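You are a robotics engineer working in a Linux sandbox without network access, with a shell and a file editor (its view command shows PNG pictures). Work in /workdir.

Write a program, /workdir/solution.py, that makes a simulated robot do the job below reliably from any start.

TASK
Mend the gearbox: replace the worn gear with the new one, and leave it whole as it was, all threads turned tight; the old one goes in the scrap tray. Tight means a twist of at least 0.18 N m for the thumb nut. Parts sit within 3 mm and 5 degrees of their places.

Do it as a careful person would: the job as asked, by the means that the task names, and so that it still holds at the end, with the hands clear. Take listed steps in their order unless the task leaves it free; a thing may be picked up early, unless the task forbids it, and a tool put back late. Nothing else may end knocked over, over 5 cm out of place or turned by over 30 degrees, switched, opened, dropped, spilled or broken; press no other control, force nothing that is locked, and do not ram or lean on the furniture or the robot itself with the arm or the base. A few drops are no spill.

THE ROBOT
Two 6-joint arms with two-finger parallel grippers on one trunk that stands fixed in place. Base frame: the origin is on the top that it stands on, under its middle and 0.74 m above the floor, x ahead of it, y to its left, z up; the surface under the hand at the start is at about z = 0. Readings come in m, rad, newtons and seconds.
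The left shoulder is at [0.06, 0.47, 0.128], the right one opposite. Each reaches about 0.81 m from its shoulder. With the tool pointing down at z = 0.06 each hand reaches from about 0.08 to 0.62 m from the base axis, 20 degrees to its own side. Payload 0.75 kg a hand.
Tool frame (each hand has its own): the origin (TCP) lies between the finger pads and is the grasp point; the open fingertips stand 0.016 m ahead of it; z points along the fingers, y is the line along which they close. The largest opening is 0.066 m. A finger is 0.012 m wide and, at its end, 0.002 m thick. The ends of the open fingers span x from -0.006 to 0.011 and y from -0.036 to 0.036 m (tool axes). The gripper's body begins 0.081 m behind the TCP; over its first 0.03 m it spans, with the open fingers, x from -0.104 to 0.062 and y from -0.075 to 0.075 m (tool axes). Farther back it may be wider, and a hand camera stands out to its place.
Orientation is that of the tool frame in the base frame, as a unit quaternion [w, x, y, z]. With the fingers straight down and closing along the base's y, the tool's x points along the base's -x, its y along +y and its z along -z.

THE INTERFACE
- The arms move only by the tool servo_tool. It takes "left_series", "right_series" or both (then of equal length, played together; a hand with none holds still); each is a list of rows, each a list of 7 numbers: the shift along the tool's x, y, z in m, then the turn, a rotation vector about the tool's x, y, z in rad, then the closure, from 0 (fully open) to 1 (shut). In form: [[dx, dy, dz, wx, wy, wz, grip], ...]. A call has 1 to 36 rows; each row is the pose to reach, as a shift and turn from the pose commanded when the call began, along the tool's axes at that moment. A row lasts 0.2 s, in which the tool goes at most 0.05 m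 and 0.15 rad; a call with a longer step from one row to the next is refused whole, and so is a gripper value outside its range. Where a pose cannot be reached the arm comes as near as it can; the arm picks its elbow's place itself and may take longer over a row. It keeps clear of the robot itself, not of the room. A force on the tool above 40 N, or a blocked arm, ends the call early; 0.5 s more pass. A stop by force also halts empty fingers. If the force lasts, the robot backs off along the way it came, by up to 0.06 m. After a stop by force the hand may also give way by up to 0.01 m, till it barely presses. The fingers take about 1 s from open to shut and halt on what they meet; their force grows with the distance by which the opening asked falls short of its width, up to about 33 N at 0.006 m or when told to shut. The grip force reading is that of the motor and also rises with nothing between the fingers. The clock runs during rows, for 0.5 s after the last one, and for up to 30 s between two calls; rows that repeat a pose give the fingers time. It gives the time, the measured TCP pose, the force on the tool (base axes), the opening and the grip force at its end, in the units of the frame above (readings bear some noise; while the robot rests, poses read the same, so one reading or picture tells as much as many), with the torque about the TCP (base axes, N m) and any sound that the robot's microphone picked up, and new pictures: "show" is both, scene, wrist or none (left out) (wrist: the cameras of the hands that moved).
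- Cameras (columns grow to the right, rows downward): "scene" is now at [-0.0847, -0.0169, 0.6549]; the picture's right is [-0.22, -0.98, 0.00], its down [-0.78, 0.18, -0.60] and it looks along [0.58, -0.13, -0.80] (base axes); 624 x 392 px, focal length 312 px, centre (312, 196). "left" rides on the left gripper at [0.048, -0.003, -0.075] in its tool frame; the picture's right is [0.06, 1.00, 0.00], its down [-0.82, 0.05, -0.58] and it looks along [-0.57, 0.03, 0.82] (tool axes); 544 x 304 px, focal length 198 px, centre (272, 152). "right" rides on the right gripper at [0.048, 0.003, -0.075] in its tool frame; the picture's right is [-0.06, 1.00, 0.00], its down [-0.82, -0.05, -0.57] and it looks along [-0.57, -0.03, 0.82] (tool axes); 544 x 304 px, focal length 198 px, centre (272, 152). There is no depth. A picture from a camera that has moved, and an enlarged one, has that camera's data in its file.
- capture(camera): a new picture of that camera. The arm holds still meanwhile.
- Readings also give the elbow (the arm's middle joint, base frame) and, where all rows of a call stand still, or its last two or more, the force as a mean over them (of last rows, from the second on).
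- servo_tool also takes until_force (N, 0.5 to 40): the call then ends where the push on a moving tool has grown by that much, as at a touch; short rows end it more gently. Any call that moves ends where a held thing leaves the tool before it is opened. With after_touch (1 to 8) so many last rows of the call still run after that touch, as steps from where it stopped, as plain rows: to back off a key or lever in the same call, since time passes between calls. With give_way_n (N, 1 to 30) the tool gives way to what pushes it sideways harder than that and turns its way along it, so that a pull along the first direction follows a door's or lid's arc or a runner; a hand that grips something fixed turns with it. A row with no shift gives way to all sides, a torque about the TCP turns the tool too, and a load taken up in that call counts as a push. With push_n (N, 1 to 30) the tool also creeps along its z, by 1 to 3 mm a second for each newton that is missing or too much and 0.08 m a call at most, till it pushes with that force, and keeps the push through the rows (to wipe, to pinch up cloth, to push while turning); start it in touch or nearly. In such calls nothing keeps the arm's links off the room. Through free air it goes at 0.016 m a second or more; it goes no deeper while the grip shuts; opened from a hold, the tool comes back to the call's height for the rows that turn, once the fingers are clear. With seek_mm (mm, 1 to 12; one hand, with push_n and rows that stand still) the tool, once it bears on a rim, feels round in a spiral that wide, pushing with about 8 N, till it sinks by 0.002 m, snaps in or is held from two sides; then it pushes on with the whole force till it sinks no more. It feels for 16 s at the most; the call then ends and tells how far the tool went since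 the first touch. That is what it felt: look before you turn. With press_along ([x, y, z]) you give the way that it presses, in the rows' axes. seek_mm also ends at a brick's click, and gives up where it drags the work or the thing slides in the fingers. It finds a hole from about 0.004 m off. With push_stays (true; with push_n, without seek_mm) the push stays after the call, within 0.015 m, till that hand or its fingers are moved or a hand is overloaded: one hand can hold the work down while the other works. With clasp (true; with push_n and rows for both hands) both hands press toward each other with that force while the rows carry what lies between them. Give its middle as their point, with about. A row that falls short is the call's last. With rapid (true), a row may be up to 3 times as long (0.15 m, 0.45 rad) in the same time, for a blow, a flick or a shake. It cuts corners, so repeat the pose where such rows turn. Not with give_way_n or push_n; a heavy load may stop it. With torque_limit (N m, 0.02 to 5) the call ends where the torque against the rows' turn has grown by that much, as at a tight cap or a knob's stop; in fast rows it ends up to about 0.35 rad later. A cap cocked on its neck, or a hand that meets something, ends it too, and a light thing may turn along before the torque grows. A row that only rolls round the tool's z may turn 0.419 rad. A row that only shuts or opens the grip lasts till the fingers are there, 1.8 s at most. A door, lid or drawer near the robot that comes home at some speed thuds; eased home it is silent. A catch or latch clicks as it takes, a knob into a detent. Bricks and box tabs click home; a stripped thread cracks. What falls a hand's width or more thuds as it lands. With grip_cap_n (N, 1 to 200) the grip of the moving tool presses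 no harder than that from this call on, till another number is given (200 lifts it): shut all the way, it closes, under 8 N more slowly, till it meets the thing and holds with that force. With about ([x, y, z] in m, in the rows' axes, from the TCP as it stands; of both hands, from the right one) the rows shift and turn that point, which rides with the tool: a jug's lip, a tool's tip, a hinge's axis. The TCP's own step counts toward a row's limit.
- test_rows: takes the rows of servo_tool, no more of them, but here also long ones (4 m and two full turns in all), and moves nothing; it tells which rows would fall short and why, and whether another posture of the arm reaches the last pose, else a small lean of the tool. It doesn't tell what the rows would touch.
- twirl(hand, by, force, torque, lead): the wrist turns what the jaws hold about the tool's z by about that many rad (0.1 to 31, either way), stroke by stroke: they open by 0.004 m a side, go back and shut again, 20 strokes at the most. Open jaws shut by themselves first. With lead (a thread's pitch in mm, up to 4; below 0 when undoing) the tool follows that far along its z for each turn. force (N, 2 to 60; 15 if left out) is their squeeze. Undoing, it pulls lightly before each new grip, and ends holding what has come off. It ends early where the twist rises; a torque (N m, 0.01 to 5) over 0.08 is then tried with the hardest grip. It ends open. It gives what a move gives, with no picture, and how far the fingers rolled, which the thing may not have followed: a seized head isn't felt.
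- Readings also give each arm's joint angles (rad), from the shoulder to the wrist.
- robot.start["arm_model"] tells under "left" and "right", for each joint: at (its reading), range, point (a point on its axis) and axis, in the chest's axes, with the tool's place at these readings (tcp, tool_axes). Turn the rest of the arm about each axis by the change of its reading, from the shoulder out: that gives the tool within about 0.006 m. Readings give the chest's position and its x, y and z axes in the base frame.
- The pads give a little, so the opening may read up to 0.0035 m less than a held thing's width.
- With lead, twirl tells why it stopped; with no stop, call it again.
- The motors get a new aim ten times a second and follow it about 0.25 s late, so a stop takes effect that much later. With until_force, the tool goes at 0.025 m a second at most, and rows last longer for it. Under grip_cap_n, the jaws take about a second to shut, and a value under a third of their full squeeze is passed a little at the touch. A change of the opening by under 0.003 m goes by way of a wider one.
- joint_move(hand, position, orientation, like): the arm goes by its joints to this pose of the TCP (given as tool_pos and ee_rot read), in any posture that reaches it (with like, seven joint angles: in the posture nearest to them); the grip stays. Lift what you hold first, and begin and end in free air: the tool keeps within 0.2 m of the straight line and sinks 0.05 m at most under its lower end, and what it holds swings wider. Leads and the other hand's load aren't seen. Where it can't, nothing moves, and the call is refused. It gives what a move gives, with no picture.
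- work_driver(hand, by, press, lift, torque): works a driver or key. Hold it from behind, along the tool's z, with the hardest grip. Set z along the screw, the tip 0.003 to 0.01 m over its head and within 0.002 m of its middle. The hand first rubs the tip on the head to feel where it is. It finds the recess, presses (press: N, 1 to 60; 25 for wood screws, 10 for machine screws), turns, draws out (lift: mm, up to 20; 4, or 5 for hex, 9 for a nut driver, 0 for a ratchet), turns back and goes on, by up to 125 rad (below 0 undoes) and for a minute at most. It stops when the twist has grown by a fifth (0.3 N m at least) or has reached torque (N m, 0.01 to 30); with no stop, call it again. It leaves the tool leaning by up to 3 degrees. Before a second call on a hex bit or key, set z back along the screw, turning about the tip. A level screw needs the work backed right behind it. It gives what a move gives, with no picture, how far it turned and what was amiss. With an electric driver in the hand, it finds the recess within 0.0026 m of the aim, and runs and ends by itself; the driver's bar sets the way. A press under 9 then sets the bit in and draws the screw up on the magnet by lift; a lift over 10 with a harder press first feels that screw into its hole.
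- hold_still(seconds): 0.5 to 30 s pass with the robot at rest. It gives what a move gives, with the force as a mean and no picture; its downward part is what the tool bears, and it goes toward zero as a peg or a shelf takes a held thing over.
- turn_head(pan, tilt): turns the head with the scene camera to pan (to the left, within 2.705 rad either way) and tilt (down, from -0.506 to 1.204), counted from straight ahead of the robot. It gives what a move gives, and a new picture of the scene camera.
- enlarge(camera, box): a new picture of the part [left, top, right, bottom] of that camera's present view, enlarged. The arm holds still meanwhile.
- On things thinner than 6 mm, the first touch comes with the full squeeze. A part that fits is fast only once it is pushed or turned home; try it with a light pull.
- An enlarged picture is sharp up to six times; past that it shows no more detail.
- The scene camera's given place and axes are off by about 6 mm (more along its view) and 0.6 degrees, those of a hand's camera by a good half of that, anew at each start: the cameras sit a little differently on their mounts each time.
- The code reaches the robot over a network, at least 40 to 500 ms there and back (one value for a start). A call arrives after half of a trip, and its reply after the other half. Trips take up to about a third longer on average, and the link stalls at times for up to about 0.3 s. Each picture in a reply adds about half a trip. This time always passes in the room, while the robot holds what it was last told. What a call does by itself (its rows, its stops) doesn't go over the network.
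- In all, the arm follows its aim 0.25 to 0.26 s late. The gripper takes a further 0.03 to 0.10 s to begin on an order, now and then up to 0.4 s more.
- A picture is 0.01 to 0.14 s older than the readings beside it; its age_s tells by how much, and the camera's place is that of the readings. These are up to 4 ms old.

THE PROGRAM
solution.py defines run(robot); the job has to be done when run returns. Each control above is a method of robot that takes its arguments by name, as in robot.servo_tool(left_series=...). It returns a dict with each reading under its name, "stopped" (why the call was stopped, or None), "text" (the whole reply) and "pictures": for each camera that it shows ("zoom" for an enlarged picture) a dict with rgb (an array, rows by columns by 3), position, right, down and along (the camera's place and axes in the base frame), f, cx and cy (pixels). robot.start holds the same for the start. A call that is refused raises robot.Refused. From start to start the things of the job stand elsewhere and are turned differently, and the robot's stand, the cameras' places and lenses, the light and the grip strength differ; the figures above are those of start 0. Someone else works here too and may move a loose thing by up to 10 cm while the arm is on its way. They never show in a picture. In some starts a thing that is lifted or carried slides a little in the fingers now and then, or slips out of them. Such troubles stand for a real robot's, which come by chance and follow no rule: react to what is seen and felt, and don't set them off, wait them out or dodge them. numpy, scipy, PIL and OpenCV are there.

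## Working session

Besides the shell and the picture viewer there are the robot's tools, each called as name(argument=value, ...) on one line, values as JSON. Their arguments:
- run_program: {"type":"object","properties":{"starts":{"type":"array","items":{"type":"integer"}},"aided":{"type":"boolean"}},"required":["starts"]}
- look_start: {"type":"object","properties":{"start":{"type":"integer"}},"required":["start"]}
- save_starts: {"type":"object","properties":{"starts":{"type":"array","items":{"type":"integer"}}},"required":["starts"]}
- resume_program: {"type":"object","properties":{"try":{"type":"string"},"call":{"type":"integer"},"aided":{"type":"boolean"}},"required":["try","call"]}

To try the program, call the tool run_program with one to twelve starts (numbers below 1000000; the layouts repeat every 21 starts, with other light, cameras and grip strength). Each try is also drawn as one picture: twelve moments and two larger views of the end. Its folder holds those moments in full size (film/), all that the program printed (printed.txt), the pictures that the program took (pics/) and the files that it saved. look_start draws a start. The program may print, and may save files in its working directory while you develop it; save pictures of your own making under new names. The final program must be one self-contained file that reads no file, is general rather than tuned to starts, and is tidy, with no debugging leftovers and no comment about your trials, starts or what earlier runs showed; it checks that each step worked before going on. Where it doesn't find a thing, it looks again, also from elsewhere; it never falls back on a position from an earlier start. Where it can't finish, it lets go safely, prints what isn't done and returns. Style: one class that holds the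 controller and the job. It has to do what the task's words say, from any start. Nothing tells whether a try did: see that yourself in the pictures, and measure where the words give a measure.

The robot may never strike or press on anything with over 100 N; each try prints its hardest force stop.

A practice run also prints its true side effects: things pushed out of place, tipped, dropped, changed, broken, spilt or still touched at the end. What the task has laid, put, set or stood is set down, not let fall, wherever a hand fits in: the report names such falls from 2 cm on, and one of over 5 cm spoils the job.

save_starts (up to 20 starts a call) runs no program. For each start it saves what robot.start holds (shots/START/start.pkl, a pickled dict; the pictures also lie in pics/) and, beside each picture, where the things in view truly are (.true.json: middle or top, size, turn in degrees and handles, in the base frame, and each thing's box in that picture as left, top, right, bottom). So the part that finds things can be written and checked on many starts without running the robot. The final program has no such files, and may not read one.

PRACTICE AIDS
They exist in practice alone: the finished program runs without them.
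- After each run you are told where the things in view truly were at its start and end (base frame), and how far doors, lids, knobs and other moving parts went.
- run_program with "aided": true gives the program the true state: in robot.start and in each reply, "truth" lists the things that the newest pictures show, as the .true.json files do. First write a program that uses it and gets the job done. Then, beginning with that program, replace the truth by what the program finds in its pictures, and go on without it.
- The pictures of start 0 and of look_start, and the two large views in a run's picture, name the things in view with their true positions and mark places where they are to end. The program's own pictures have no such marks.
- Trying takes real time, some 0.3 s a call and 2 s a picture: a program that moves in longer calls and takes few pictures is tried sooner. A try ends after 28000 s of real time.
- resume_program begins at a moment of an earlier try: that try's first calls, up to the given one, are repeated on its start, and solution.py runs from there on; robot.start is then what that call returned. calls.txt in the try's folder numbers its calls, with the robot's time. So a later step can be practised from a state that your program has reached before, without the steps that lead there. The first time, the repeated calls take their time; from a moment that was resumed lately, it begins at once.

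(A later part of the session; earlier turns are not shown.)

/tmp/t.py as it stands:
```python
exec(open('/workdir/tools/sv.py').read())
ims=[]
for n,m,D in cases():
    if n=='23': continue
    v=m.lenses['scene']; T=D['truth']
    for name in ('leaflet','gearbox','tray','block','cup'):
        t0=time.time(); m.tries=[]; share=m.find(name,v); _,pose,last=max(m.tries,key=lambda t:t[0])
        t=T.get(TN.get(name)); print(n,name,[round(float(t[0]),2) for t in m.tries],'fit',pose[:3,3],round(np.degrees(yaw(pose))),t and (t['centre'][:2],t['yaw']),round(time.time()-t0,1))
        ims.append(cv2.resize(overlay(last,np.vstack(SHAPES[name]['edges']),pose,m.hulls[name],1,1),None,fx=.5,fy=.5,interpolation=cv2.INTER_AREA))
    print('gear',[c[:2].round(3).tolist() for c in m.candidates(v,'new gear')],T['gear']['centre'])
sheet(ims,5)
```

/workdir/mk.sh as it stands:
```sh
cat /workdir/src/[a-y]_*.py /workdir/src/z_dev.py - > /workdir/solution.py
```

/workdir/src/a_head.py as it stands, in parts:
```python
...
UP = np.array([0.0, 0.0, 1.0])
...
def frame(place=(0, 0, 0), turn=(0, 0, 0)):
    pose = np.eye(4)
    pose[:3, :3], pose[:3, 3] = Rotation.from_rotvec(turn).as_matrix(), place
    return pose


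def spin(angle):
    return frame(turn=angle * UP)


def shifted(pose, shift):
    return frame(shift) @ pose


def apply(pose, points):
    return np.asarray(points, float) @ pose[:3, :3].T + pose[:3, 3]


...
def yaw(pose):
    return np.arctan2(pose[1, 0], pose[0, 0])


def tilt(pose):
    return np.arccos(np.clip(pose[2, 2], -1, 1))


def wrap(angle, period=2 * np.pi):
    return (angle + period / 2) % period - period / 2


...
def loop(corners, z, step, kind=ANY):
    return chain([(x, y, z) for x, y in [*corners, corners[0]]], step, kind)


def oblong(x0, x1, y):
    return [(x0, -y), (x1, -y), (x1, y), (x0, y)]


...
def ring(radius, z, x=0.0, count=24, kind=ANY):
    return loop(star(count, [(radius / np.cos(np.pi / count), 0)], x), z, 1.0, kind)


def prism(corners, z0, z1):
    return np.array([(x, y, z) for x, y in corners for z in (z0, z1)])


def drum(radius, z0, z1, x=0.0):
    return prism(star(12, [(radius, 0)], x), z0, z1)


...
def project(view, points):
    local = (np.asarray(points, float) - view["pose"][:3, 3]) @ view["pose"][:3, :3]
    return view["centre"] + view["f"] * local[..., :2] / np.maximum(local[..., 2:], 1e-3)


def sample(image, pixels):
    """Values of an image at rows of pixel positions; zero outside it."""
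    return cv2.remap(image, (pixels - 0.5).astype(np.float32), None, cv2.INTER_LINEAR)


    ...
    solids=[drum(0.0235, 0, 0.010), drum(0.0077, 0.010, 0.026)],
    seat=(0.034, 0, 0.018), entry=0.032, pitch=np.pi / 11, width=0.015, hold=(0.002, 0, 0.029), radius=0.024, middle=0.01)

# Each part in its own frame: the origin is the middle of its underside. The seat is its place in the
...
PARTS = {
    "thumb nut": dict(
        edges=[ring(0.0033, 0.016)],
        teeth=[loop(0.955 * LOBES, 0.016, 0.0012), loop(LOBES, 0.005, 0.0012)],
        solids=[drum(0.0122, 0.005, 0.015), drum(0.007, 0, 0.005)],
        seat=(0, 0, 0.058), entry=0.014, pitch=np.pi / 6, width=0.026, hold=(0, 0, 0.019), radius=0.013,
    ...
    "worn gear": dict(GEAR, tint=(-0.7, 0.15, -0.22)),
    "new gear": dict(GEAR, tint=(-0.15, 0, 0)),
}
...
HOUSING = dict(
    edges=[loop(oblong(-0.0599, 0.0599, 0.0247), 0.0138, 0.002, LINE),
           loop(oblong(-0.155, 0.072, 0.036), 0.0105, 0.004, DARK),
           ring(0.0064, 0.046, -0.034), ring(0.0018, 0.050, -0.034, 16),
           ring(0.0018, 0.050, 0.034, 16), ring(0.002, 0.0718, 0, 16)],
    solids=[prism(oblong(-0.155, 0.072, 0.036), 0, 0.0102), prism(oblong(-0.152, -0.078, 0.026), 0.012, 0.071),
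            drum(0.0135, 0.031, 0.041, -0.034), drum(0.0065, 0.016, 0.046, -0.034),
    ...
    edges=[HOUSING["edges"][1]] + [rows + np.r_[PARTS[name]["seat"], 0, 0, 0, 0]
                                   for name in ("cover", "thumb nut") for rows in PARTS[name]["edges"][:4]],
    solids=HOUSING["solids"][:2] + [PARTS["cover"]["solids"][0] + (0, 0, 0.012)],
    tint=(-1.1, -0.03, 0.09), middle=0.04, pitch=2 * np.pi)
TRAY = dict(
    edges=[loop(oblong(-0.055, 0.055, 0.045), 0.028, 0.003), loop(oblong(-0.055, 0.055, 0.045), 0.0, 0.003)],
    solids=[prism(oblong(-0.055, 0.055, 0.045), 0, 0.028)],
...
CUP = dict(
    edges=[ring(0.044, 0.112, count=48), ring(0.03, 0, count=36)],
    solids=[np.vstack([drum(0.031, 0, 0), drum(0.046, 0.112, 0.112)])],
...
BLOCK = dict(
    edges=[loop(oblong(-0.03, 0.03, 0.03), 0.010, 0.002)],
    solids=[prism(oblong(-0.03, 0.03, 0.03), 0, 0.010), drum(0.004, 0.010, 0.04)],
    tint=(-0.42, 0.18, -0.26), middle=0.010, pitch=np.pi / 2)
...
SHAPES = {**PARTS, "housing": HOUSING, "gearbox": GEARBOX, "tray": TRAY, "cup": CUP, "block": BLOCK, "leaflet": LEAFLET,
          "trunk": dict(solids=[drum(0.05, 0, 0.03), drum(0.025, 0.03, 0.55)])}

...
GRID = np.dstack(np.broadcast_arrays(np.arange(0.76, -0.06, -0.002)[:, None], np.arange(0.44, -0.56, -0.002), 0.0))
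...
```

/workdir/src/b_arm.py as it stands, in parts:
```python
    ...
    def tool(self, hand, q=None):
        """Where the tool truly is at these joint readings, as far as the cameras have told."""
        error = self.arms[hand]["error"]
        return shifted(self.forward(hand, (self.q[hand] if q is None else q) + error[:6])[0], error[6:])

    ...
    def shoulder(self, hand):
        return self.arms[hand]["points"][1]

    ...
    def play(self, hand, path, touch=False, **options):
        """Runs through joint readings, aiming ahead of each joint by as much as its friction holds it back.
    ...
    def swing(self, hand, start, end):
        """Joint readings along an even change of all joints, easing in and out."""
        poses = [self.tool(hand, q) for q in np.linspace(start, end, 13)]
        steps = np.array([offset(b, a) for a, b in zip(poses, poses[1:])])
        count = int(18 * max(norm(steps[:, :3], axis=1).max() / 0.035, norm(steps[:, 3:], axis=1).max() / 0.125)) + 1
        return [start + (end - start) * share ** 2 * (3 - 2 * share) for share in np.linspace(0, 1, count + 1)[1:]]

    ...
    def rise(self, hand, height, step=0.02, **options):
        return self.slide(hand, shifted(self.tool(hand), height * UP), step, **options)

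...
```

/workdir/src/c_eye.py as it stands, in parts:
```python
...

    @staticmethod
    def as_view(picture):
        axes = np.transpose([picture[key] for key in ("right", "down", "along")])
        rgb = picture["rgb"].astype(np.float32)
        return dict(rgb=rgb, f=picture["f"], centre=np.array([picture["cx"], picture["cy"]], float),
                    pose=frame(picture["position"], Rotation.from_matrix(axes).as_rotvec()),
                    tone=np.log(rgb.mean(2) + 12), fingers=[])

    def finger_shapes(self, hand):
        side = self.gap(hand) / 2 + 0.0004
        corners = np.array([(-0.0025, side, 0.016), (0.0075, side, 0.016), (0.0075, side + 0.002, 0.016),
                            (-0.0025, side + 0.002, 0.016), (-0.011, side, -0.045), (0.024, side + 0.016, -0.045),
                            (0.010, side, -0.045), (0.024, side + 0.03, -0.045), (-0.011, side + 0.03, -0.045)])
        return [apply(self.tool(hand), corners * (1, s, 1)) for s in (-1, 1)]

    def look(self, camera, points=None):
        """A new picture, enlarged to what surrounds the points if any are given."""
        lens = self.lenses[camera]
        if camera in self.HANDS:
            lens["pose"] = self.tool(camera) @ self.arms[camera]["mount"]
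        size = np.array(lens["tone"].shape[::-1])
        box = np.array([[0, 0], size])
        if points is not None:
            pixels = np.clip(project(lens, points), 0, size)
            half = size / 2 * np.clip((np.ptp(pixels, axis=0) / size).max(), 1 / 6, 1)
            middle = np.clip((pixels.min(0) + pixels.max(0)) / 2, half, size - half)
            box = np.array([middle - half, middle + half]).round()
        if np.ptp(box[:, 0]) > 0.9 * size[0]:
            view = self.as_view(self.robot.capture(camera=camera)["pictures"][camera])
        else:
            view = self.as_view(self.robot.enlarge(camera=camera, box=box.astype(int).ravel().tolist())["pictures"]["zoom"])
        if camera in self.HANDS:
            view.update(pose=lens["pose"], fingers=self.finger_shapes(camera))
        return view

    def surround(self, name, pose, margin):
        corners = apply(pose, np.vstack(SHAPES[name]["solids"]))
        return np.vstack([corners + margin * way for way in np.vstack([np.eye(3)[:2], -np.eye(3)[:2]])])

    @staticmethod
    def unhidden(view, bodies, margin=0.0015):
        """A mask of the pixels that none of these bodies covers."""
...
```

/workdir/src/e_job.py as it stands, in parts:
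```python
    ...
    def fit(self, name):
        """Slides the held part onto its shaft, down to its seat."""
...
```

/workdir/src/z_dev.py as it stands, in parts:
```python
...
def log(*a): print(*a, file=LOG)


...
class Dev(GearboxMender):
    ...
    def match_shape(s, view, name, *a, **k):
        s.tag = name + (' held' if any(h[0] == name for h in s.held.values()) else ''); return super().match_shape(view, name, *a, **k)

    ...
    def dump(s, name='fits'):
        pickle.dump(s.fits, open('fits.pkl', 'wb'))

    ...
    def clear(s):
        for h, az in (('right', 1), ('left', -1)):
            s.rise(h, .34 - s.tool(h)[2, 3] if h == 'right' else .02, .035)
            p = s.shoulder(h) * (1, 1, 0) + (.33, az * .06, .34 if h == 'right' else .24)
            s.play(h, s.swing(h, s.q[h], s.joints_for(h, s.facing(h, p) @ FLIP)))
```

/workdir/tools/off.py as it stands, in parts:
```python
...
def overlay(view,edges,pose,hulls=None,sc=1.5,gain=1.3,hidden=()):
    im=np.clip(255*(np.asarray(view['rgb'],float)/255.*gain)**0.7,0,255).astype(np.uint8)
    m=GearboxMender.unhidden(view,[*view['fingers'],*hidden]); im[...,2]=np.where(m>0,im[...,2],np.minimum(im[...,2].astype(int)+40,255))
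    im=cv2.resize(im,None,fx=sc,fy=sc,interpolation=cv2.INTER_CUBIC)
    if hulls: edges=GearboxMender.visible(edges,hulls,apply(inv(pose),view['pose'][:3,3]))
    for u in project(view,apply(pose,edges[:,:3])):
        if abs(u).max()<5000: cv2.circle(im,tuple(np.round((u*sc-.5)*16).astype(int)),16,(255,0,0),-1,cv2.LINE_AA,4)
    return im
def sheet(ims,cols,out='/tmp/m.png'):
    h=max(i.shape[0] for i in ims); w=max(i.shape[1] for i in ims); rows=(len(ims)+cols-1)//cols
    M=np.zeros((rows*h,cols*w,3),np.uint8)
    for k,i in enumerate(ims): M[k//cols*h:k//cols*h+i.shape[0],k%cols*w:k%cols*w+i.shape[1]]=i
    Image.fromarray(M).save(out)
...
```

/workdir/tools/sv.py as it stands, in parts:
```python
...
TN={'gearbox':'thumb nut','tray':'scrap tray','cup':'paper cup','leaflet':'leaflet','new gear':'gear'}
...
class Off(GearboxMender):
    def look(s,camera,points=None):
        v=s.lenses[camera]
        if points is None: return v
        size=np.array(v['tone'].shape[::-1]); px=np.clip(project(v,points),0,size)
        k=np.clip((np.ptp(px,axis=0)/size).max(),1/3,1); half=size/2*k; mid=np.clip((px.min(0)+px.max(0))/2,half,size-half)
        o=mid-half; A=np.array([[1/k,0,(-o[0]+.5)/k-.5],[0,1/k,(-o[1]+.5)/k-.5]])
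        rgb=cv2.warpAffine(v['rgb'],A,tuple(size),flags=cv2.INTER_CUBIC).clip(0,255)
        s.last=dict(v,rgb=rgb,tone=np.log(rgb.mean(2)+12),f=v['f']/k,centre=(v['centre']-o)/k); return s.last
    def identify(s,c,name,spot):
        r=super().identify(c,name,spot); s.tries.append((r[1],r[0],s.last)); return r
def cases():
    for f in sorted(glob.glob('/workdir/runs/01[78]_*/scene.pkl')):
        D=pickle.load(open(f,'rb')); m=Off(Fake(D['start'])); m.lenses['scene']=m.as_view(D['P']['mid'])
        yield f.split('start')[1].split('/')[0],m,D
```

View /tmp/m.png

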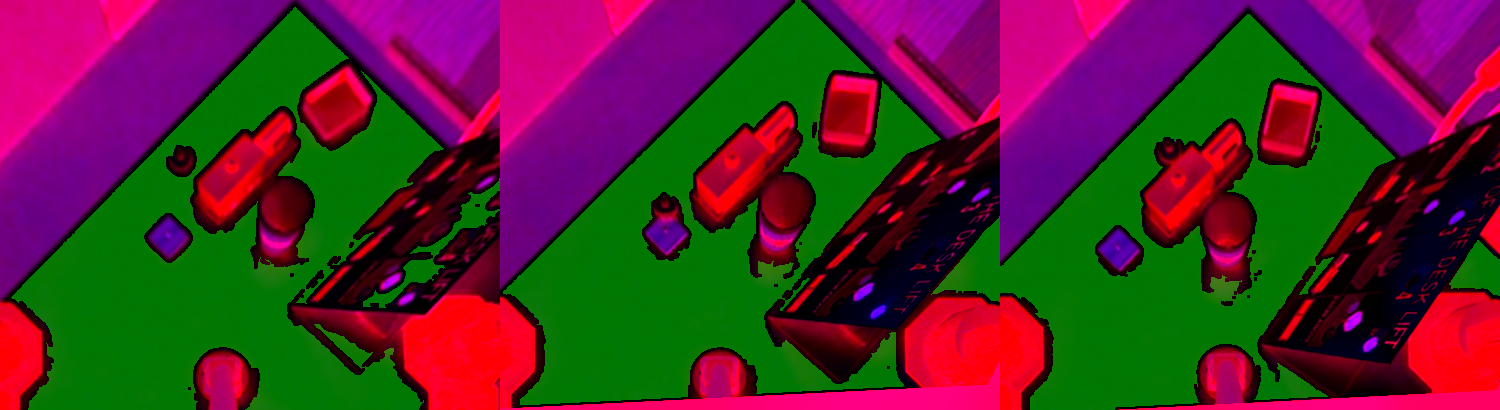

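```bash
cd /workdir && sed -i 's/drum(0.025, 0.03, 0.55)\]/np.vstack([drum(0.025, 0.03, 0.03), drum(0.025, 0.5, 0.5, -0.12)])]/' src/a_head.py && python3 /tmp/t.py
```

```text
22 leaflet [0.81] fit [ 0.235  -0.3525 -0.0008] 136 ([0.231, -0.354], 136.0) 5.7
22 gearbox [0.54, 0.54, 0.54, 0.35, 0.53, 0.56] fit [ 0.3792 -0.0212 -0.0001] 136 ([0.389, -0.021], 135.0) 52.7
22 tray [0.54, 0.58] fit [ 0.5353 -0.2361 -0.0006] 127 ([0.545, -0.232], 124.0) 7.5
22 block [0.95] fit [0.2798 0.1017 0.0008] 46 None 2.0
22 cup [0.49, 0.49, 0.48, 0.48, 0.16, 0.14] fit [ 0.2767 -0.1094  0.0001] 0 ([0.279, -0.11], 120.0) 4.9
gear [[0.428, 0.077], [0.448, 0.057], [0.426, 0.104], [0.416, 0.051], [0.4, 0.079], [0.456, 0.085]] [0.449, 0.08, 0.013]
27 leaflet [0.8] fit [ 0.2919 -0.3137  0.0002] 45 ([0.22, -0.304], 139.0) 5.4
27 gearbox [0.61] fit [ 0.391  -0.0216 -0.0028] -45 ([0.389, -0.021], 135.0) 7.7Traceback (most recent call last):
  File "/tmp/t.py", line 7, in <module>
    t0=time.time(); m.tries=[]; share=m.find(name,v); _,pose,last=max(m.tries,key=lambda t:t[0])
                                                                  ~~~^^^^^^^^^^^^^^^^^^^^^^^^^^^
ValueError: max() iterable argument is empty
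```

```bash
cd /workdir && cat > src/d_survey.py <<'E'
    # ---------------------------------------------------------------- looking over the table

    def solids(self, name, pose=None):
        return [apply(self.place[name] if pose is None else pose, points) for points in SHAPES[name]["solids"]]

    def covered(self, view, bodies, margin=0.0):
        """The cells of the table that these bodies hide in a picture."""
        return 1 - sample(self.unhidden(view, bodies, margin), project(view, GRID))

    def map_table(self, view):
        """Lays a picture onto the table's plane and adds the tints against the table, the roughness and the bare cells."""
        tone = sample(cv2.GaussianBlur(np.log(view["rgb"] + 12), (0, 0), 0.8), project(view, GRID))
        rough = norm(np.dstack(np.gradient(tone, axis=(0, 1))), axis=2)
        tint = tone @ np.array([[1 / 3, 1, 0], [1 / 3, -1, -1], [1 / 3, 0, 1]], np.float32)
        smooth = cv2.erode(((rough < 0.04) & (tone.min(2) > 0)).astype(np.uint8), np.ones((3, 3)))
        count, labels, stats, _ = cv2.connectedComponentsWithStats(smooth)
        patches = [label for label in range(1, count) if stats[label, cv2.CC_STAT_AREA] > 1500]
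        if not patches:
            raise RuntimeError("the table is not in view")
        tints = np.array([np.median(tint[labels == label], axis=0) for label in patches])
        main = np.argmax(stats[patches, cv2.CC_STAT_AREA] * np.exp(3 * tints[:, 0]))
        alike = np.all(np.abs(tints - tints[main]) < (0.35, 0.06, 0.08), axis=1)
        bare = np.isin(labels, np.array(patches)[alike]).astype(np.float32)
        weight = cv2.GaussianBlur(bare, (0, 0), 25)[..., None]
        table = (cv2.GaussianBlur(tint * bare[..., None], (0, 0), 25) + 1e-3 * tints[main]) / (weight + 1e-3)
        outline = cv2.convexHull(np.argwhere(bare)[:, ::-1].astype(np.int32))
        top = cv2.erode(cv2.fillConvexPoly(np.zeros_like(bare), outline, 1), np.ones((5, 5)), borderValue=0)
        return dict(view, tint=tint - table, rough=rough, bare=bare, top=top)

    def candidates(self, view, name):
        """The places on the table that look most like the thing, best first."""
        shape = SHAPES[name]
        bodies = [points for other in self.place for points in self.solids(other)]
        bodies += [drum(0.12, 0, 0.13) + self.shoulder(hand) * (1, 1, 0) for hand in self.HANDS]
        unknown = view["top"] * (1 - view["bare"]) * (1 - self.covered(view, bodies + view["fingers"], 0.006))
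        scatter = np.add((0.25, 0.08, 0.08), 0.35 * np.abs(shape["tint"]))
        like = np.exp(-(((view["tint"] - shape["tint"]) / scatter) ** 2).sum(2)) * unknown
        if norm(shape["tint"]) < 0.3:
            like *= np.minimum(view["rough"] / 0.15, 1)
        size = np.sqrt(np.prod(np.ptp(np.vstack(shape["solids"])[:, :2], axis=0))) / 0.002
        score, eye = cv2.GaussianBlur(like.astype(np.float32), (0, 0), size / 3), view["pose"][:3, 3]
        least = max(0.04, 0.3 * score.max())
        for _ in range(4):
            row, column = np.unravel_index(score.argmax(), score.shape)
            if score[row, column] < least:
                return
            yield (GRID[row, column] + (eye - GRID[row, column]) * shape["middle"] / eye[2]) * (1, 1, 0)
            cv2.circle(score, (int(column), int(row)), int(size), 0, -1)

    def identify(self, table, name, spot):
        """Fits the thing, turned any way, to a close picture of a spot. Gives its pose and how well it fits."""
        shape, eye = SHAPES[name], table["pose"][:3, 3]
        size = norm(np.vstack(shape["solids"])[:, :2], axis=1).max()
        view = self.look("scene", drum(1.3 * size + 0.025, 0, 2 * shape["middle"]) + spot)
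        nearer = [points for other in self.place for points in self.solids(other)
                  if norm((points.mean(0) - eye)[:2]) < norm((spot - eye)[:2]) and size < 0.1]
        around = self.covered(table, [drum(0.6 * size, shape["middle"], shape["middle"]) + spot]) * (1 - table["bare"])

        def rated(guess, spread):
            pose, share = self.match_shape(view, name, guess, spread, nearer)
            covered = self.covered(table, self.solids(name, pose)) - self.covered(table, [])
            return pose, (share - 2 * (covered * table["bare"]).sum() / (covered.sum() + 1)
                          - 0.3 * (around * (1 - covered)).sum() / (around.sum() + 1))

        turns = np.linspace(0, shape["pitch"], int(shape["pitch"] / 0.6) + 1, endpoint=False)
        spread = (0.008 + 0.3 * size, 0.004, 0.02, max(0.01, shape["pitch"] / len(turns) / 2))
        fits = [rated(frame(spot, turn * UP), spread) for turn in turns]
        for narrow, turn in ((0.6, 0), (0.6, shape["pitch"] / 2), (0.2, 0)):
            pose, _ = max(fits, key=lambda fit: fit[1])
            fits.append(rated(pose @ spin(turn), np.multiply(spread, (narrow, 1, 1, narrow))))
        return max(fits, key=lambda fit: fit[1])

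    def find(self, name, table):
        """Looks for a thing in a picture of the scene camera, and notes its place if it is there."""
        best = (None, 0.0)
        for spot in self.candidates(table, name):
            best = max(best, self.identify(table, name, spot), key=lambda fit: fit[1])
            if best[1] > 0.45:
                break
        if best[1] > 0.3:
            self.place[name] = best[0]
        return best[1]
E
sed -i "s/v=m.lenses\['scene'\]; T=/v=m.map_table(m.lenses['scene']); T=/; s/_,pose,last=max(m.tries,key=lambda t:t\[0\])/_,pose,last=max(m.tries+[(-9,frame(),v)],key=lambda t:t[0])/" /tmp/t.py; python3 /tmp/t.py
```

```text
22 leaflet [0.47] fit [ 0.235  -0.3525 -0.0008] 136 ([0.231, -0.354], 136.0) 7.6
22 gearbox [0.31, 0.06] fit [ 0.3792 -0.0212 -0.    ] 136 ([0.389, -0.021], 135.0) 19.9
22 tray [0.51] fit [ 0.5351 -0.2362 -0.0004] 126 ([0.545, -0.232], 124.0) 4.6
22 block [0.96] fit [0.2798 0.1017 0.0008] 46 None 2.6
22 cup [0.47] fit [ 0.2767 -0.1094  0.0001] 0 ([0.279, -0.11], 120.0) 1.5
gear [[0.428, 0.077]] [0.449, 0.08, 0.013]
27 leaflet [0.69] fit [ 0.2218 -0.3046  0.0053] 139 ([0.22, -0.304], 139.0) 7.0
27 gearbox [0.21, 0.06, 0.22] fit [ 0.3846 -0.021   0.0037] 134 ([0.389, -0.021], 135.0) 27.3
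27 tray [0.24] fit [ 0.5278 -0.2529  0.0007] -9 ([0.522, -0.251], 173.0) 4.0
27 block [0.4] fit [ 0.2902  0.1085 -0.0016] 45 None 2.3
27 cup [0.41] fit [ 0.2807 -0.1086  0.0006] 0 ([0.279, -0.11], 120.0) 1.2
gear [[0.347, 0.106], [0.467, -0.148], [0.308, 0.016], [0.341, -0.043]] [0.338, 0.106, 0.021]
39 leaflet [0.75] fit [ 0.1935 -0.2765  0.0005] 146 ([0.183, -0.268], 146.0) 6.9
39 gearbox [0.34, 0.1] fit [ 0.3549  0.0749 -0.0003] 136 ([0.354, 0.085], 135.0) 18.0
39 tray [0.26] fit [ 0.5024 -0.1358 -0.0005] 166 ([0.498, -0.127], 167.0) 4.1
39 block [0.46] fit [0.2552 0.1992 0.0007] 46 None 2.7
39 cup [0.26] fit [ 0.2505 -0.0115 -0.0009] 0 ([0.244, -0.004], 120.0) 1.2
gear [[0.452, 0.106], [0.328, -0.057], [0.282, -0.053], [0.282, 0.03]] [0.45, 0.109, 0.013]
```

```bash
cd /workdir && cat > /tmp/u.py <<'E'
exec(open('/workdir/tools/sv.py').read())
ims=[]
for n,m,D in cases():
    if n not in ('39','27'): continue
    T=D['truth']; v=m.as_view(D['P']['zoom']); m.lenses['scene']=v
    for name in ('gearbox','tray','block','cup'):
        t=T.get(TN.get(name)) or dict(centre=np.add(T['thumb nut']['centre'],(-.103,.125,0)),yaw=45)
        g=frame((*t['centre'][:2],0),np.radians(t['yaw'])*UP)
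        w=m.look('scene',m.surround(name,g,.015)); pose,share=m.match_shape(w,name,g,(.015,.004,.02,.05)); print(n,name,pose[:3,3],share)
        im=overlay(w,np.vstack(SHAPES[name]['edges']),pose,m.hulls[name],1,1).copy()
        for b in m.solids(name,pose): cv2.polylines(im,[cv2.convexHull(project(w,b).astype(np.int32))],True,(0,255,0),1)
        ims.append(im[:,120:504])
sheet(ims,4)
E
python3 /tmp/u.py
```

```text
27 gearbox [ 0.3932 -0.0208 -0.0036] 0.6301369863013698
27 tray [ 0.5267 -0.2528  0.0002] 0.5259259259259259
27 block [ 0.2904  0.1085 -0.0015] 0.6666666666666666
27 cup [ 0.2812 -0.1091 -0.0007] 0.6984126984126984
39 gearbox [ 0.3583  0.0778 -0.0007] 0.5532646048109966
39 tray [ 0.5046 -0.1335 -0.0013] 0.5892857142857143
39 block [ 0.2571  0.2009 -0.    ] 0.725
39 cup [ 0.2504 -0.0119  0.0007] 0.5245901639344263
```

View /tmp/m.png

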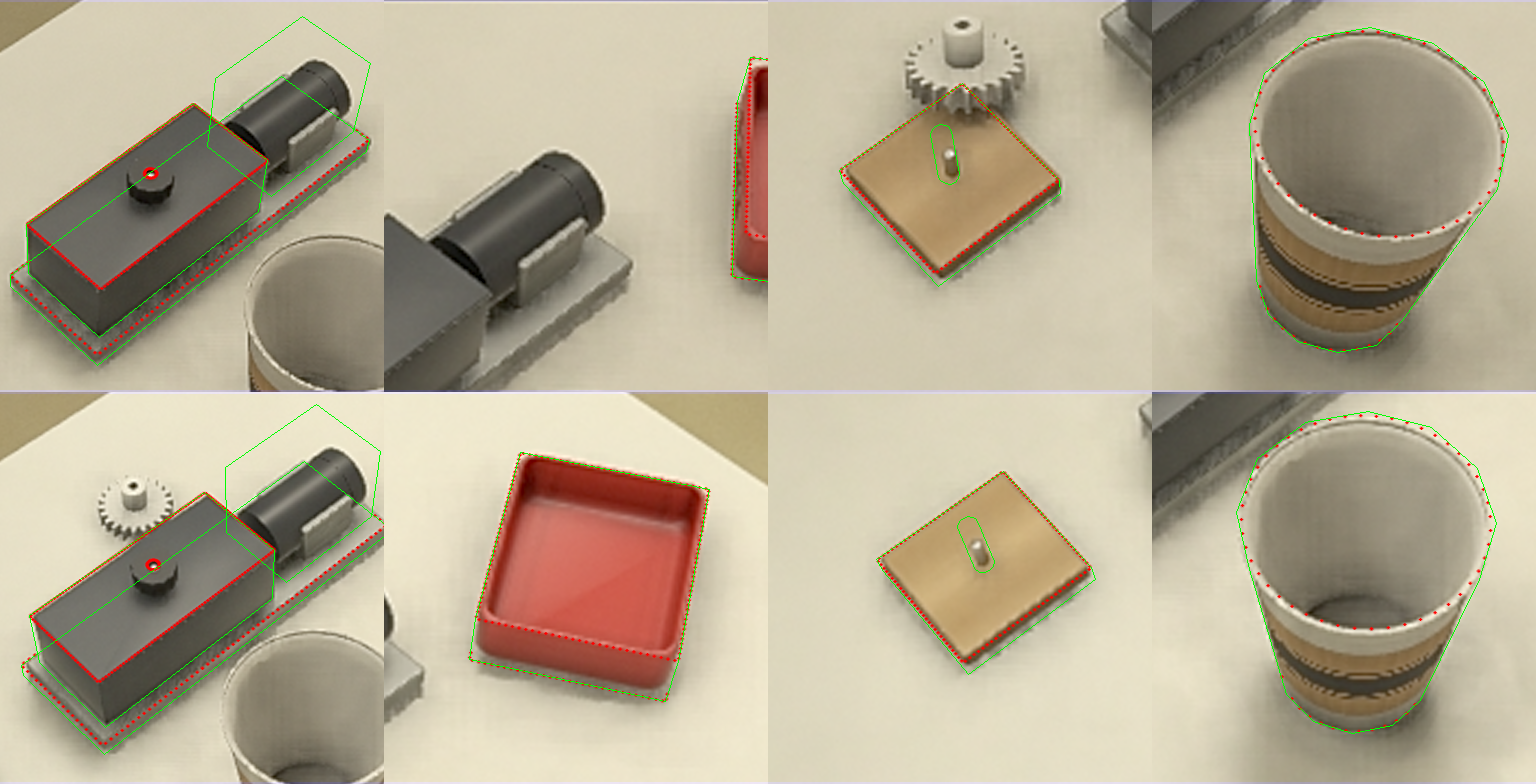

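```bash
cd /workdir && python3 - <<'E'
p='/workdir/src/a_head.py'; s=open(p).read()
s=s.replace('''solids=[prism(oblong(-0.155, 0.072, 0.036), 0, 0.0102), prism(oblong(-0.152, -0.078, 0.026), 0.012, 0.071),''','''solids=[prism(oblong(-0.155, 0.072, 0.036), 0, 0.0102), drum(0.022, -0.152, -0.068, 0.035)[:, ::-1],''')
s=s.replace("loop(oblong(-0.055, 0.055, 0.045), 0.028, 0.003), loop(oblong(-0.055, 0.055, 0.045), 0.0, 0.003)]","loop(oblong(-0.0545, 0.0545, 0.0445), 0.028, 0.003)]")
s=s.replace("edges=[loop(oblong(-0.03, 0.03, 0.03), 0.010, 0.002)],\n    solids=[prism(oblong(-0.03, 0.03, 0.03), 0, 0.010), drum(0.004, 0.010, 0.04)],","edges=[loop(oblong(-0.0295, 0.0295, 0.0295), 0.008, 0.002)],\n    solids=[prism(oblong(-0.0295, 0.0295, 0.0295), 0, 0.008), drum(0.004, 0.008, 0.03)],")
s=s.replace("ring(0.044, 0.112, count=48), ring(0.03, 0, count=36)","ring(0.0435, 0.112, count=48), ring(0.03, 0, count=36)")
s=s.replace('for rows in PARTS[name]["edges"][:4]]','for rows in (PARTS[name]["teeth"] or PARTS[name]["edges"][:4])]')
s=s.replace('''solids=HOUSING["solids"][:2] + [PARTS["cover"]["solids"][0] + (0, 0, 0.012)],''','''solids=HOUSING["solids"][:2] + [PARTS[name]["solids"][0] + PARTS[name]["seat"] for name in ("cover", "thumb nut")],''')
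open(p,'w').write(s)
p='/workdir/src/d_survey.py'; s=open(p).read()
s=s.replace('''        around = self.covered(table, [drum(0.6 * size, shape["middle"], shape["middle"]) + spot]) * (1 - table["bare"])
''','')
s=s.replace('''            return pose, (share - 2 * (covered * table["bare"]).sum() / (covered.sum() + 1)
                          - 0.3 * (around * (1 - covered)).sum() / (around.sum() + 1))
''','''            return pose, share - 1.5 * (covered * table["bare"]).sum() / (covered.sum() + 1)
''')
open(p,'w').write(s)
p='/workdir/src/z_dev.py'; s=open(p).read()
s=s.replace('''            s.rise(h, .34 - s.tool(h)[2, 3] if h == 'right' else .02, .035)
''','''            up = s.q[h] - (0, .25 if h == 'right' else .05, 0, 0, 0, 0); s.play(h, s.swing(h, s.q[h], up))
''')
open(p,'w').write(s)
E
python3 /tmp/t.py; sh mk.sh <<'E'
def run(robot):
    s = Dev(robot); s.clear(); P = {}
    P['mid'] = robot.turn_head(pan=.05, tilt=.95)['pictures']['scene']
    s.lenses['scene'] = s.as_view(P['mid'])
    for k, p, w in (('zoom', (.37, .02, 0), 156), ('gear', s.robot.truth['gear']['centre'], 52)):
        u = project(s.lenses['scene'], np.array(p)).astype(int); h = int(w * 392 / 624)
        P[k] = robot.enlarge(camera='scene', box=[int(u[0] - w), int(u[1] - h), int(u[0] + w), int(u[1] + h)])['pictures']['zoom']
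    pickle.dump(dict(P=P, truth=s.robot.truth, q=s.q, start=robot.start), open('scene.pkl', 'wb'))
E
```

```text
22 leaflet [0.59] fit [ 0.235  -0.3525 -0.0008] 136 ([0.231, -0.354], 136.0) 6.1
22 gearbox [0.51] fit [ 0.3815 -0.0193 -0.0004] 137 ([0.389, -0.021], 135.0) 9.9
22 tray [0.63] fit [ 0.5336 -0.2274 -0.0018] 125 ([0.545, -0.232], 124.0) 3.5
22 block [0.84] fit [0.279  0.1012 0.0038] 46 None 2.3
22 cup [0.46] fit [ 0.2766 -0.1095  0.    ] 0 ([0.279, -0.11], 120.0) 1.4
gear [[0.428, 0.077]] [0.449, 0.08, 0.013]
27 leaflet [0.8] fit [ 0.2218 -0.3046  0.0053] 139 ([0.22, -0.304], 139.0) 6.7
27 gearbox [0.57] fit [ 0.3935 -0.0211 -0.0049] 135 ([0.389, -0.021], 135.0) 9.7
27 tray [0.7] fit [ 0.5229 -0.2504 -0.0007] 173 ([0.522, -0.251], 173.0) 3.8
27 block [0.81] fit [0.2919 0.1068 0.0006] 45 None 2.7
27 cup [0.65] fit [ 0.2798 -0.1085  0.0023] 0 ([0.279, -0.11], 120.0) 1.3
gear [[0.347, 0.108], [0.314, 0.032], [0.245, -0.067], [0.093, -0.106]] [0.338, 0.106, 0.021]
39 leaflet [0.83] fit [ 0.1935 -0.2765  0.0005] 146 ([0.183, -0.268], 146.0) 6.9
39 gearbox [0.66] fit [0.3529 0.0736 0.0028] 136 ([0.354, 0.085], 135.0) 10.1
39 tray [0.57] fit [ 0.5033 -0.1312 -0.0005] 167 ([0.498, -0.127], 167.0) 4.0
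39 block [0.75] fit [ 0.2581  0.2024 -0.0002] 46 None 2.7
39 cup [0.59] fit [ 0.2506 -0.0114 -0.0002] 0 ([0.244, -0.004], 120.0) 1.3
gear [[0.452, 0.106], [0.206, -0.049], [0.013, -0.067], [0.282, 0.128]] [0.45, 0.109, 0.013]
```

run_program(starts=[26,30,34,35,36,38,60], aided=true)

```text
start 26: the program ran to its end; ended at 10 s after 7 calls; force stops 0; side effects: none; picture: runs/018_start26/film.png
truly, at the start (base frame, m): gear middle [0.26, 0.136, 0.018], turned -54.0 degrees; gear cover middle [0.389, 0.049, 0.035], turned 135.0 degrees; thumb nut middle [0.389, 0.049, 0.066], turned 135.0 degrees; scrap tray top [0.634, -0.072, 0.004], turned 152.0 degrees; paper cup middle [0.279, -0.039, 0.056], turned 120.0 degrees; leaflet middle [0.171, -0.228, 0.133], turned 133.0 degrees; drive housing middle [0.418, 0.02, 0.036], turned 135.0 degrees; scrap tray middle [0.634, -0.072, 0.014], turned 152.0 degrees
truly, at the end (base frame, m): gear middle [0.26, 0.136, 0.018], turned -54.0 degrees; gear cover middle [0.389, 0.049, 0.035], turned 135.0 degrees; thumb nut middle [0.389, 0.049, 0.066], turned 135.0 degrees; scrap tray top [0.634, -0.072, 0.004], turned 152.0 degrees; leaflet middle [0.171, -0.228, 0.133], turned 133.0 degrees

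start 30: the program ran to its end; ended at 12 s after 7 calls; force stops 0; side effects: none; picture: runs/018_start30/film.png
truly, at the start (base frame, m): gear middle [0.455, 0.046, 0.013], turned -18.0 degrees; gear cover middle [0.389, -0.021, 0.035], turned 135.0 degrees; thumb nut middle [0.389, -0.021, 0.066], turned 135.0 degrees; scrap tray top [0.529, -0.252, 0.004], turned 161.0 degrees; paper cup middle [0.279, -0.11, 0.056], turned 120.0 degrees; leaflet middle [0.147, -0.242, 0.133], turned 135.0 degrees; drive housing middle [0.418, -0.051, 0.036], turned 135.0 degrees; scrap tray middle [0.529, -0.252, 0.014], turned 161.0 degrees
truly, at the end (base frame, m): gear middle [0.455, 0.046, 0.013], turned -18.0 degrees; gear cover middle [0.389, -0.021, 0.035], turned 135.0 degrees; thumb nut middle [0.389, -0.021, 0.066], turned 135.0 degrees; scrap tray top [0.529, -0.252, 0.004], turned 161.0 degrees; scrap tray middle [0.529, -0.252, 0.014], turned 161.0 degrees; leaflet middle [0.147, -0.242, 0.133], turned 135.0 degrees; paper cup middle [0.279, -0.11, 0.056], turned 120.0 degrees

start 34: the program ran to its end; ended at 10 s after 7 calls; force stops 0; side effects: none; picture: runs/018_start34/film.png
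truly, at the start (base frame, m): gear middle [0.488, 0.042, 0.013], turned -129.0 degrees; gear cover middle [0.354, 0.014, 0.035], turned 135.0 degrees; thumb nut middle [0.354, 0.014, 0.066], turned 135.0 degrees; scrap tray top [0.54, -0.19, 0.004], turned 168.0 degrees; paper cup middle [0.244, -0.074, 0.056], turned 120.0 degrees; drive housing middle [0.383, -0.015, 0.036], turned 135.0 degrees; leaflet middle [0.132, -0.245, 0.133], turned 148.0 degrees; scrap tray middle [0.54, -0.19, 0.014], turned 168.0 degrees
truly, at the end (base frame, m): gear middle [0.488, 0.042, 0.013], turned -129.0 degrees; gear cover middle [0.354, 0.014, 0.035], turned 135.0 degrees; thumb nut middle [0.354, 0.014, 0.066], turned 135.0 degrees; scrap tray top [0.54, -0.19, 0.004], turned 168.0 degrees; leaflet middle [0.132, -0.245, 0.133], turned 148.0 degrees; scrap tray middle [0.54, -0.19, 0.014], turned 168.0 degrees

start 35: the program ran to its end; ended at 12 s after 7 calls; force stops 0; side effects: none; picture: runs/018_start35/film.png
truly, at the start (base frame, m): gear middle [0.126, 0.098, 0.013], turned -102.0 degrees; gear cover middle [0.354, 0.085, 0.035], turned 135.0 degrees; thumb nut middle [0.354, 0.085, 0.066], turned 135.0 degrees; scrap tray top [0.573, -0.088, 0.004], turned 161.0 degrees; paper cup middle [0.244, -0.004, 0.056], turned 120.0 degrees; drive housing middle [0.383, 0.055, 0.036], turned 135.0 degrees; leaflet middle [0.168, -0.259, 0.133], turned 154.0 degrees; scrap tray middle [0.573, -0.088, 0.014], turned 161.0 degrees
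truly, at the end (base frame, m): gear middle [0.126, 0.098, 0.013], turned -102.0 degrees; gear cover middle [0.354, 0.085, 0.035], turned 135.0 degrees; thumb nut middle [0.354, 0.085, 0.066], turned 135.0 degrees; scrap tray top [0.573, -0.088, 0.004], turned 161.0 degrees; leaflet middle [0.168, -0.259, 0.133], turned 154.0 degrees; drive housing middle [0.383, 0.055, 0.036], turned 135.0 degrees

start 36: the program ran to its end; ended at 11 s after 7 calls; force stops 0; side effects: none; picture: runs/018_start36/film.png
truly, at the start (base frame, m): gear middle [0.245, 0.156, 0.019], turned -71.0 degrees; gear cover middle [0.354, 0.085, 0.035], turned 135.0 degrees; thumb nut middle [0.354, 0.085, 0.066], turned 135.0 degrees; scrap tray top [0.523, -0.142, 0.004], turned 119.0 degrees; paper cup middle [0.244, -0.004, 0.056], turned 120.0 degrees; leaflet middle [0.17, -0.239, 0.133], turned 136.0 degrees; drive housing middle [0.383, 0.056, 0.036], turned 135.0 degrees; scrap tray middle [0.523, -0.142, 0.014], turned 119.0 degrees
truly, at the end (base frame, m): gear middle [0.245, 0.156, 0.019], turned -71.0 degrees; gear cover middle [0.354, 0.085, 0.035], turned 135.0 degrees; thumb nut middle [0.354, 0.085, 0.066], turned 135.0 degrees; scrap tray top [0.523, -0.142, 0.004], turned 119.0 degrees; leaflet middle [0.17, -0.239, 0.133], turned 136.0 degrees; drive housing middle [0.383, 0.056, 0.036], turned 135.0 degrees; scrap tray middle [0.523, -0.142, 0.014], turned 119.0 degrees

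start 38: the program ran to its end; ended at 13 s after 7 calls; force stops 0; side effects: none; picture: runs/018_start38/film.png
truly, at the start (base frame, m): gear middle [0.267, 0.212, 0.02], turned -47.0 degrees; gear cover middle [0.389, 0.049, 0.035], turned 135.0 degrees; thumb nut middle [0.389, 0.049, 0.066], turned 135.0 degrees; scrap tray top [0.549, -0.146, 0.004], turned 120.0 degrees; paper cup middle [0.279, -0.039, 0.056], turned 120.0 degrees; leaflet middle [0.184, -0.22, 0.133], turned 136.0 degrees; drive housing middle [0.418, 0.02, 0.036], turned 135.0 degrees; scrap tray middle [0.549, -0.146, 0.014], turned 120.0 degrees
truly, at the end (base frame, m): gear middle [0.267, 0.212, 0.02], turned -47.0 degrees; gear cover middle [0.389, 0.049, 0.035], turned 135.0 degrees; thumb nut middle [0.389, 0.049, 0.066], turned 135.0 degrees; scrap tray top [0.549, -0.146, 0.004], turned 120.0 degrees; leaflet middle [0.184, -0.22, 0.133], turned 136.0 degrees

start 60: the program ran to its end; ended at 11 s after 7 calls; force stops 0; side effects: none; picture: runs/018_start60/film.png
truly, at the start (base frame, m): gear middle [0.45, 0.109, 0.013], turned 11.0 degrees; gear cover middle [0.354, 0.085, 0.035], turned 135.0 degrees; thumb nut middle [0.354, 0.085, 0.066], turned 135.0 degrees; scrap tray top [0.498, -0.127, 0.004], turned 167.0 degrees; paper cup middle [0.244, -0.004, 0.056], turned 120.0 degrees; leaflet middle [0.183, -0.268, 0.133], turned 145.0 degrees; drive housing middle [0.383, 0.055, 0.036], turned 135.0 degrees; scrap tray middle [0.498, -0.127, 0.014], turned 167.0 degrees
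truly, at the end (base frame, m): gear middle [0.45, 0.109, 0.013], turned 11.0 degrees; gear cover middle [0.354, 0.085, 0.035], turned 135.0 degrees; thumb nut middle [0.354, 0.085, 0.066], turned 135.0 degrees; scrap tray top [0.498, -0.127, 0.004], turned 167.0 degrees; leaflet middle [0.183, -0.268, 0.133], turned 145.0 degrees; drive housing middle [0.383, 0.055, 0.036], turned 135.0 degrees
```

```bash
cd /workdir && python3 - <<'E'
p='/workdir/src/d_survey.py'; s=open(p).read()
a=s.index('    def identify(')
s=s[:a]+'''    @staticmethod
    def resting_poses(name, spot, lean):
        """Poses in which the thing may rest at a spot, leaning by this much."""
        shape = SHAPES[name]
        for way in np.arange(8 if 0 < lean < np.pi else 1) * np.pi / 4:
            for turn in np.linspace(0, shape["pitch"], int(shape["pitch"] / 0.6) + 1, endpoint=False):
                pose = frame(turn=(lean * np.cos(way), lean * np.sin(way), 0)) @ spin(turn)
                corners = apply(pose, np.vstack(shape["solids"]))
                yield shifted(pose, spot - (*apply(pose, shape["middle"] * UP)[:2], corners[:, 2].min()))

    def identify(self, camera, name, spot, table=None):
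        """Fits the thing, turned any way, to a close picture of a spot. Gives its pose and how well it fits.

        With a map of the table, a pose counts the less, the more of the bare table it would hide."""
        shape = SHAPES[name]
        size = norm(np.vstack(shape["solids"])[:, :2], axis=1).max()
        view = self.look(camera, drum(1.3 * size + 0.025, 0, 2 * shape["middle"]) + spot)
        eye = view["pose"][:3, 3]
        nearer = [points for other in self.place if other != name and size < 0.1 for points in self.solids(other)
                  if norm((points.mean(0) - eye)[:2]) < norm((spot - eye)[:2]) and points[:, 2].max() > 0.035]

        def rated(guess, spread):
            pose, share = self.match_shape(view, name, guess, spread, nearer)
            if table:
                covered = self.covered(table, self.solids(name, pose)) - self.covered(table, [])
                share -= 1.5 * (covered * table["bare"]).sum() / (covered.sum() + 1)
            return pose, share - 0.04 * (tilt(pose) > 0.12)

        fits, spread = [], np.array([0.012 + 0.3 * size, 0.005, 0.03, np.clip(shape["pitch"] / 2, 0.01, 0.3)])
        for lean in shape.get("leans", [0]):
            fits += [rated(pose, spread + (0, 0, 0.12 * (lean > 0), 0)) for pose in self.resting_poses(name, spot, lean)]
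            if max(fit[1] for fit in fits) > 0.65:
                break
        for narrow, turn in ((0.6, 0), (0.6, shape["pitch"] / 2), (0.2, 0)):
            pose, _ = max(fits, key=lambda fit: fit[1])
            fits.append(rated(pose @ spin(turn), spread * (narrow, 1, 1, narrow)))
        return max(fits, key=lambda fit: fit[1])

    def find(self, name, table):
        """Looks for a thing in a picture of the scene camera, and notes its place if it is there."""
        best = (None, 0.0)
        for spot in self.candidates(table, name):
            best = max(best, self.identify("scene", name, spot, table), key=lambda fit: fit[1])
            if best[1] > 0.45:
                break
        if best[1] > 0.35:
            self.place[name] = best[0]
        return best[1] > 0.35
'''
open(p,'w').write(s)
p='/workdir/src/a_head.py'; s=open(p).read()
s=s.replace("radius=0.024, middle=0.01)","radius=0.024,\n    middle=0.01, leans=[0, 0.3])")
open(p,'w').write(s)
p='/workdir/tools/sv.py'; s=open(p).read()
s=s.replace("        if points is None: return v\n","""        if points is None: return v
        for k in ('gear','zoom'):
            if k in s.P:
                w=s.as_view(s.P[k]); u=project(w,points)
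                if k=='gear' and abs(u.mean(0)-(312,196)).max()<110 and np.ptp(u[:,0])<400: s.last=w; return w
                if k=='zoom' and u.min()>0 and (u<(624,392)).all(): v=w
""").replace("def identify(s,c,name,spot):\n        r=super().identify(c,name,spot)","def identify(s,*a):\n        r=super().identify(*a)").replace("m.lenses['scene']=m.as_view(D['P']['mid'])","m.lenses['scene']=m.as_view(D['P']['mid']); m.P=D['P']")
open(p,'w').write(s)
E
cat > /tmp/t.py <<'E'
exec(open('/workdir/tools/sv.py').read())
ims=[]
for n,m,D in cases():
    if n in('23','22','27','39'): continue
    v=m.map_table(m.lenses['scene']); T=D['truth']; line=n
    for name in ('leaflet','gearbox','tray','block','cup','new gear'):
        t0=time.time(); m.tries=[]; share=m.find(name,v); _,pose,last=max(m.tries+[(-9,frame(),v)],key=lambda t:t[0])
        t=T.get(TN.get(name)); line+=f" | {name} {[round(float(t[0]),2) for t in m.tries]}"
        if t: line+=f" {((pose[:2,3]-t['centre'][:2])*1e3).round().astype(int).tolist()} {round(np.degrees(wrap(yaw(pose)-np.radians(t['yaw']),SHAPES[name]['pitch'] or 1e-3)))}"
        if name=='new gear':
            line+=f" tilt {np.degrees(tilt(pose)):.0f}/{t['tilt']} {time.time()-t0:.0f}s"; ims.append(overlay(last,np.vstack(SHAPES[name]['edges']+SHAPES[name]['teeth']),pose,m.hulls[name],1,1)[70:320,160:460])
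    print(line)
sheet(ims,4)
E
python3 /tmp/t.py
```

```text
26 | leaflet [0.67] [20, -4] 0 | gearbox [0.82] [25, -3] 0 | tray [0.83] [24, -5] -1 | block [0.86] | cup [0.71] [21, -4] 0 | new gear [0.91] [18, -1] 7 tilt 15/14 11s
30 | leaflet [0.83] [-6, -2] 0 | gearbox [0.82] [2, -3] -1 | tray [0.73] [-7, -6] -1 | block [0.92] | cup [0.7] [-2, -3] 0 | new gear [0.85] [-7, -2] 8 tilt 0/0 2s
34 | leaflet [0.7] [-5, -2] 0 | gearbox [0.82] [3, -4] -1 | tray [0.62] [-9, -3] -1 | block [0.97] | cup [0.71] [-5, -3] 0 | new gear [0.86] [-7, -5] -8 tilt 0/0 2s
35 | leaflet [0.61] [-9, -6] 0 | gearbox [0.85] [-2, -8] -1 | tray [0.79] [-9, -9] 0 | block [0.97] | cup [0.87] [-7, -7] 0 | new gear [0.86] [-8, -6] 8 tilt 0/0 2s
36 | leaflet [-0.28] [14, 162] -46 | gearbox [0.85] [7, 12] 0 | tray [0.81] [2, 12] 0 | block [0.86] | cup [0.62] [0, 11] 0 | new gear [0.72] [1, 13] 7 tilt 16/16 11s
38 | leaflet [-0.2, -0.05] [100, 393] -1 | gearbox [0.83] [1, -6] 0 | tray [0.89] [-4, -8] 0 | block [0.78] | cup [0.44] [-9, -7] 0 | new gear [0.28, 0.3, 0.24, 0.83] [-2, -8] -7 tilt 20/19 40s
60 | leaflet [0.73] [-1, -8] 0 | gearbox [0.7] [-2, -9] 1 | tray [0.65] [-8, -8] 0 | block [0.95] | cup [0.37, 0.3, 0.62] [-2, -8] 0 | new gear [0.86] [-3, -10] 7 tilt 0/0 2s
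```

View /tmp/m.png

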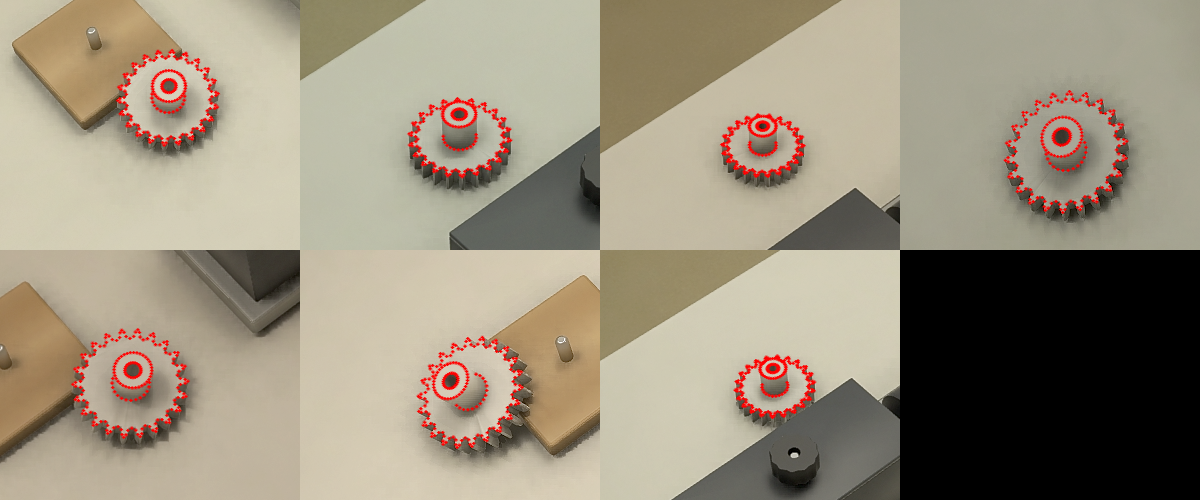

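```bash
cd /workdir && cat > /tmp/u.py <<'E'
exec(open('/workdir/tools/sv.py').read())
ims=[]
for n,m,D in cases():
    if n not in ('36','38','26'): continue
    v=m.map_table(m.lenses['scene']); im=sample(v['rgb'],project(v,GRID)); im[...,1]+=v['bare']*50; im[...,2]+=(1-v['top'])*60; im=im.clip(0,255).astype(np.uint8).copy()
    for c in m.candidates(v,'leaflet'):
        e=v['pose'][:3,3]; g=e+(c+.11*UP-e)*e[2]/(e[2]-.11); cv2.circle(im,(int((.44-g[1])/.002),int((.76-g[0])/.002)),6,(255,0,0),2)
    ims.append(im)
sheet(ims,3)
E
python3 /tmp/u.py
```

```text
(no output)
```

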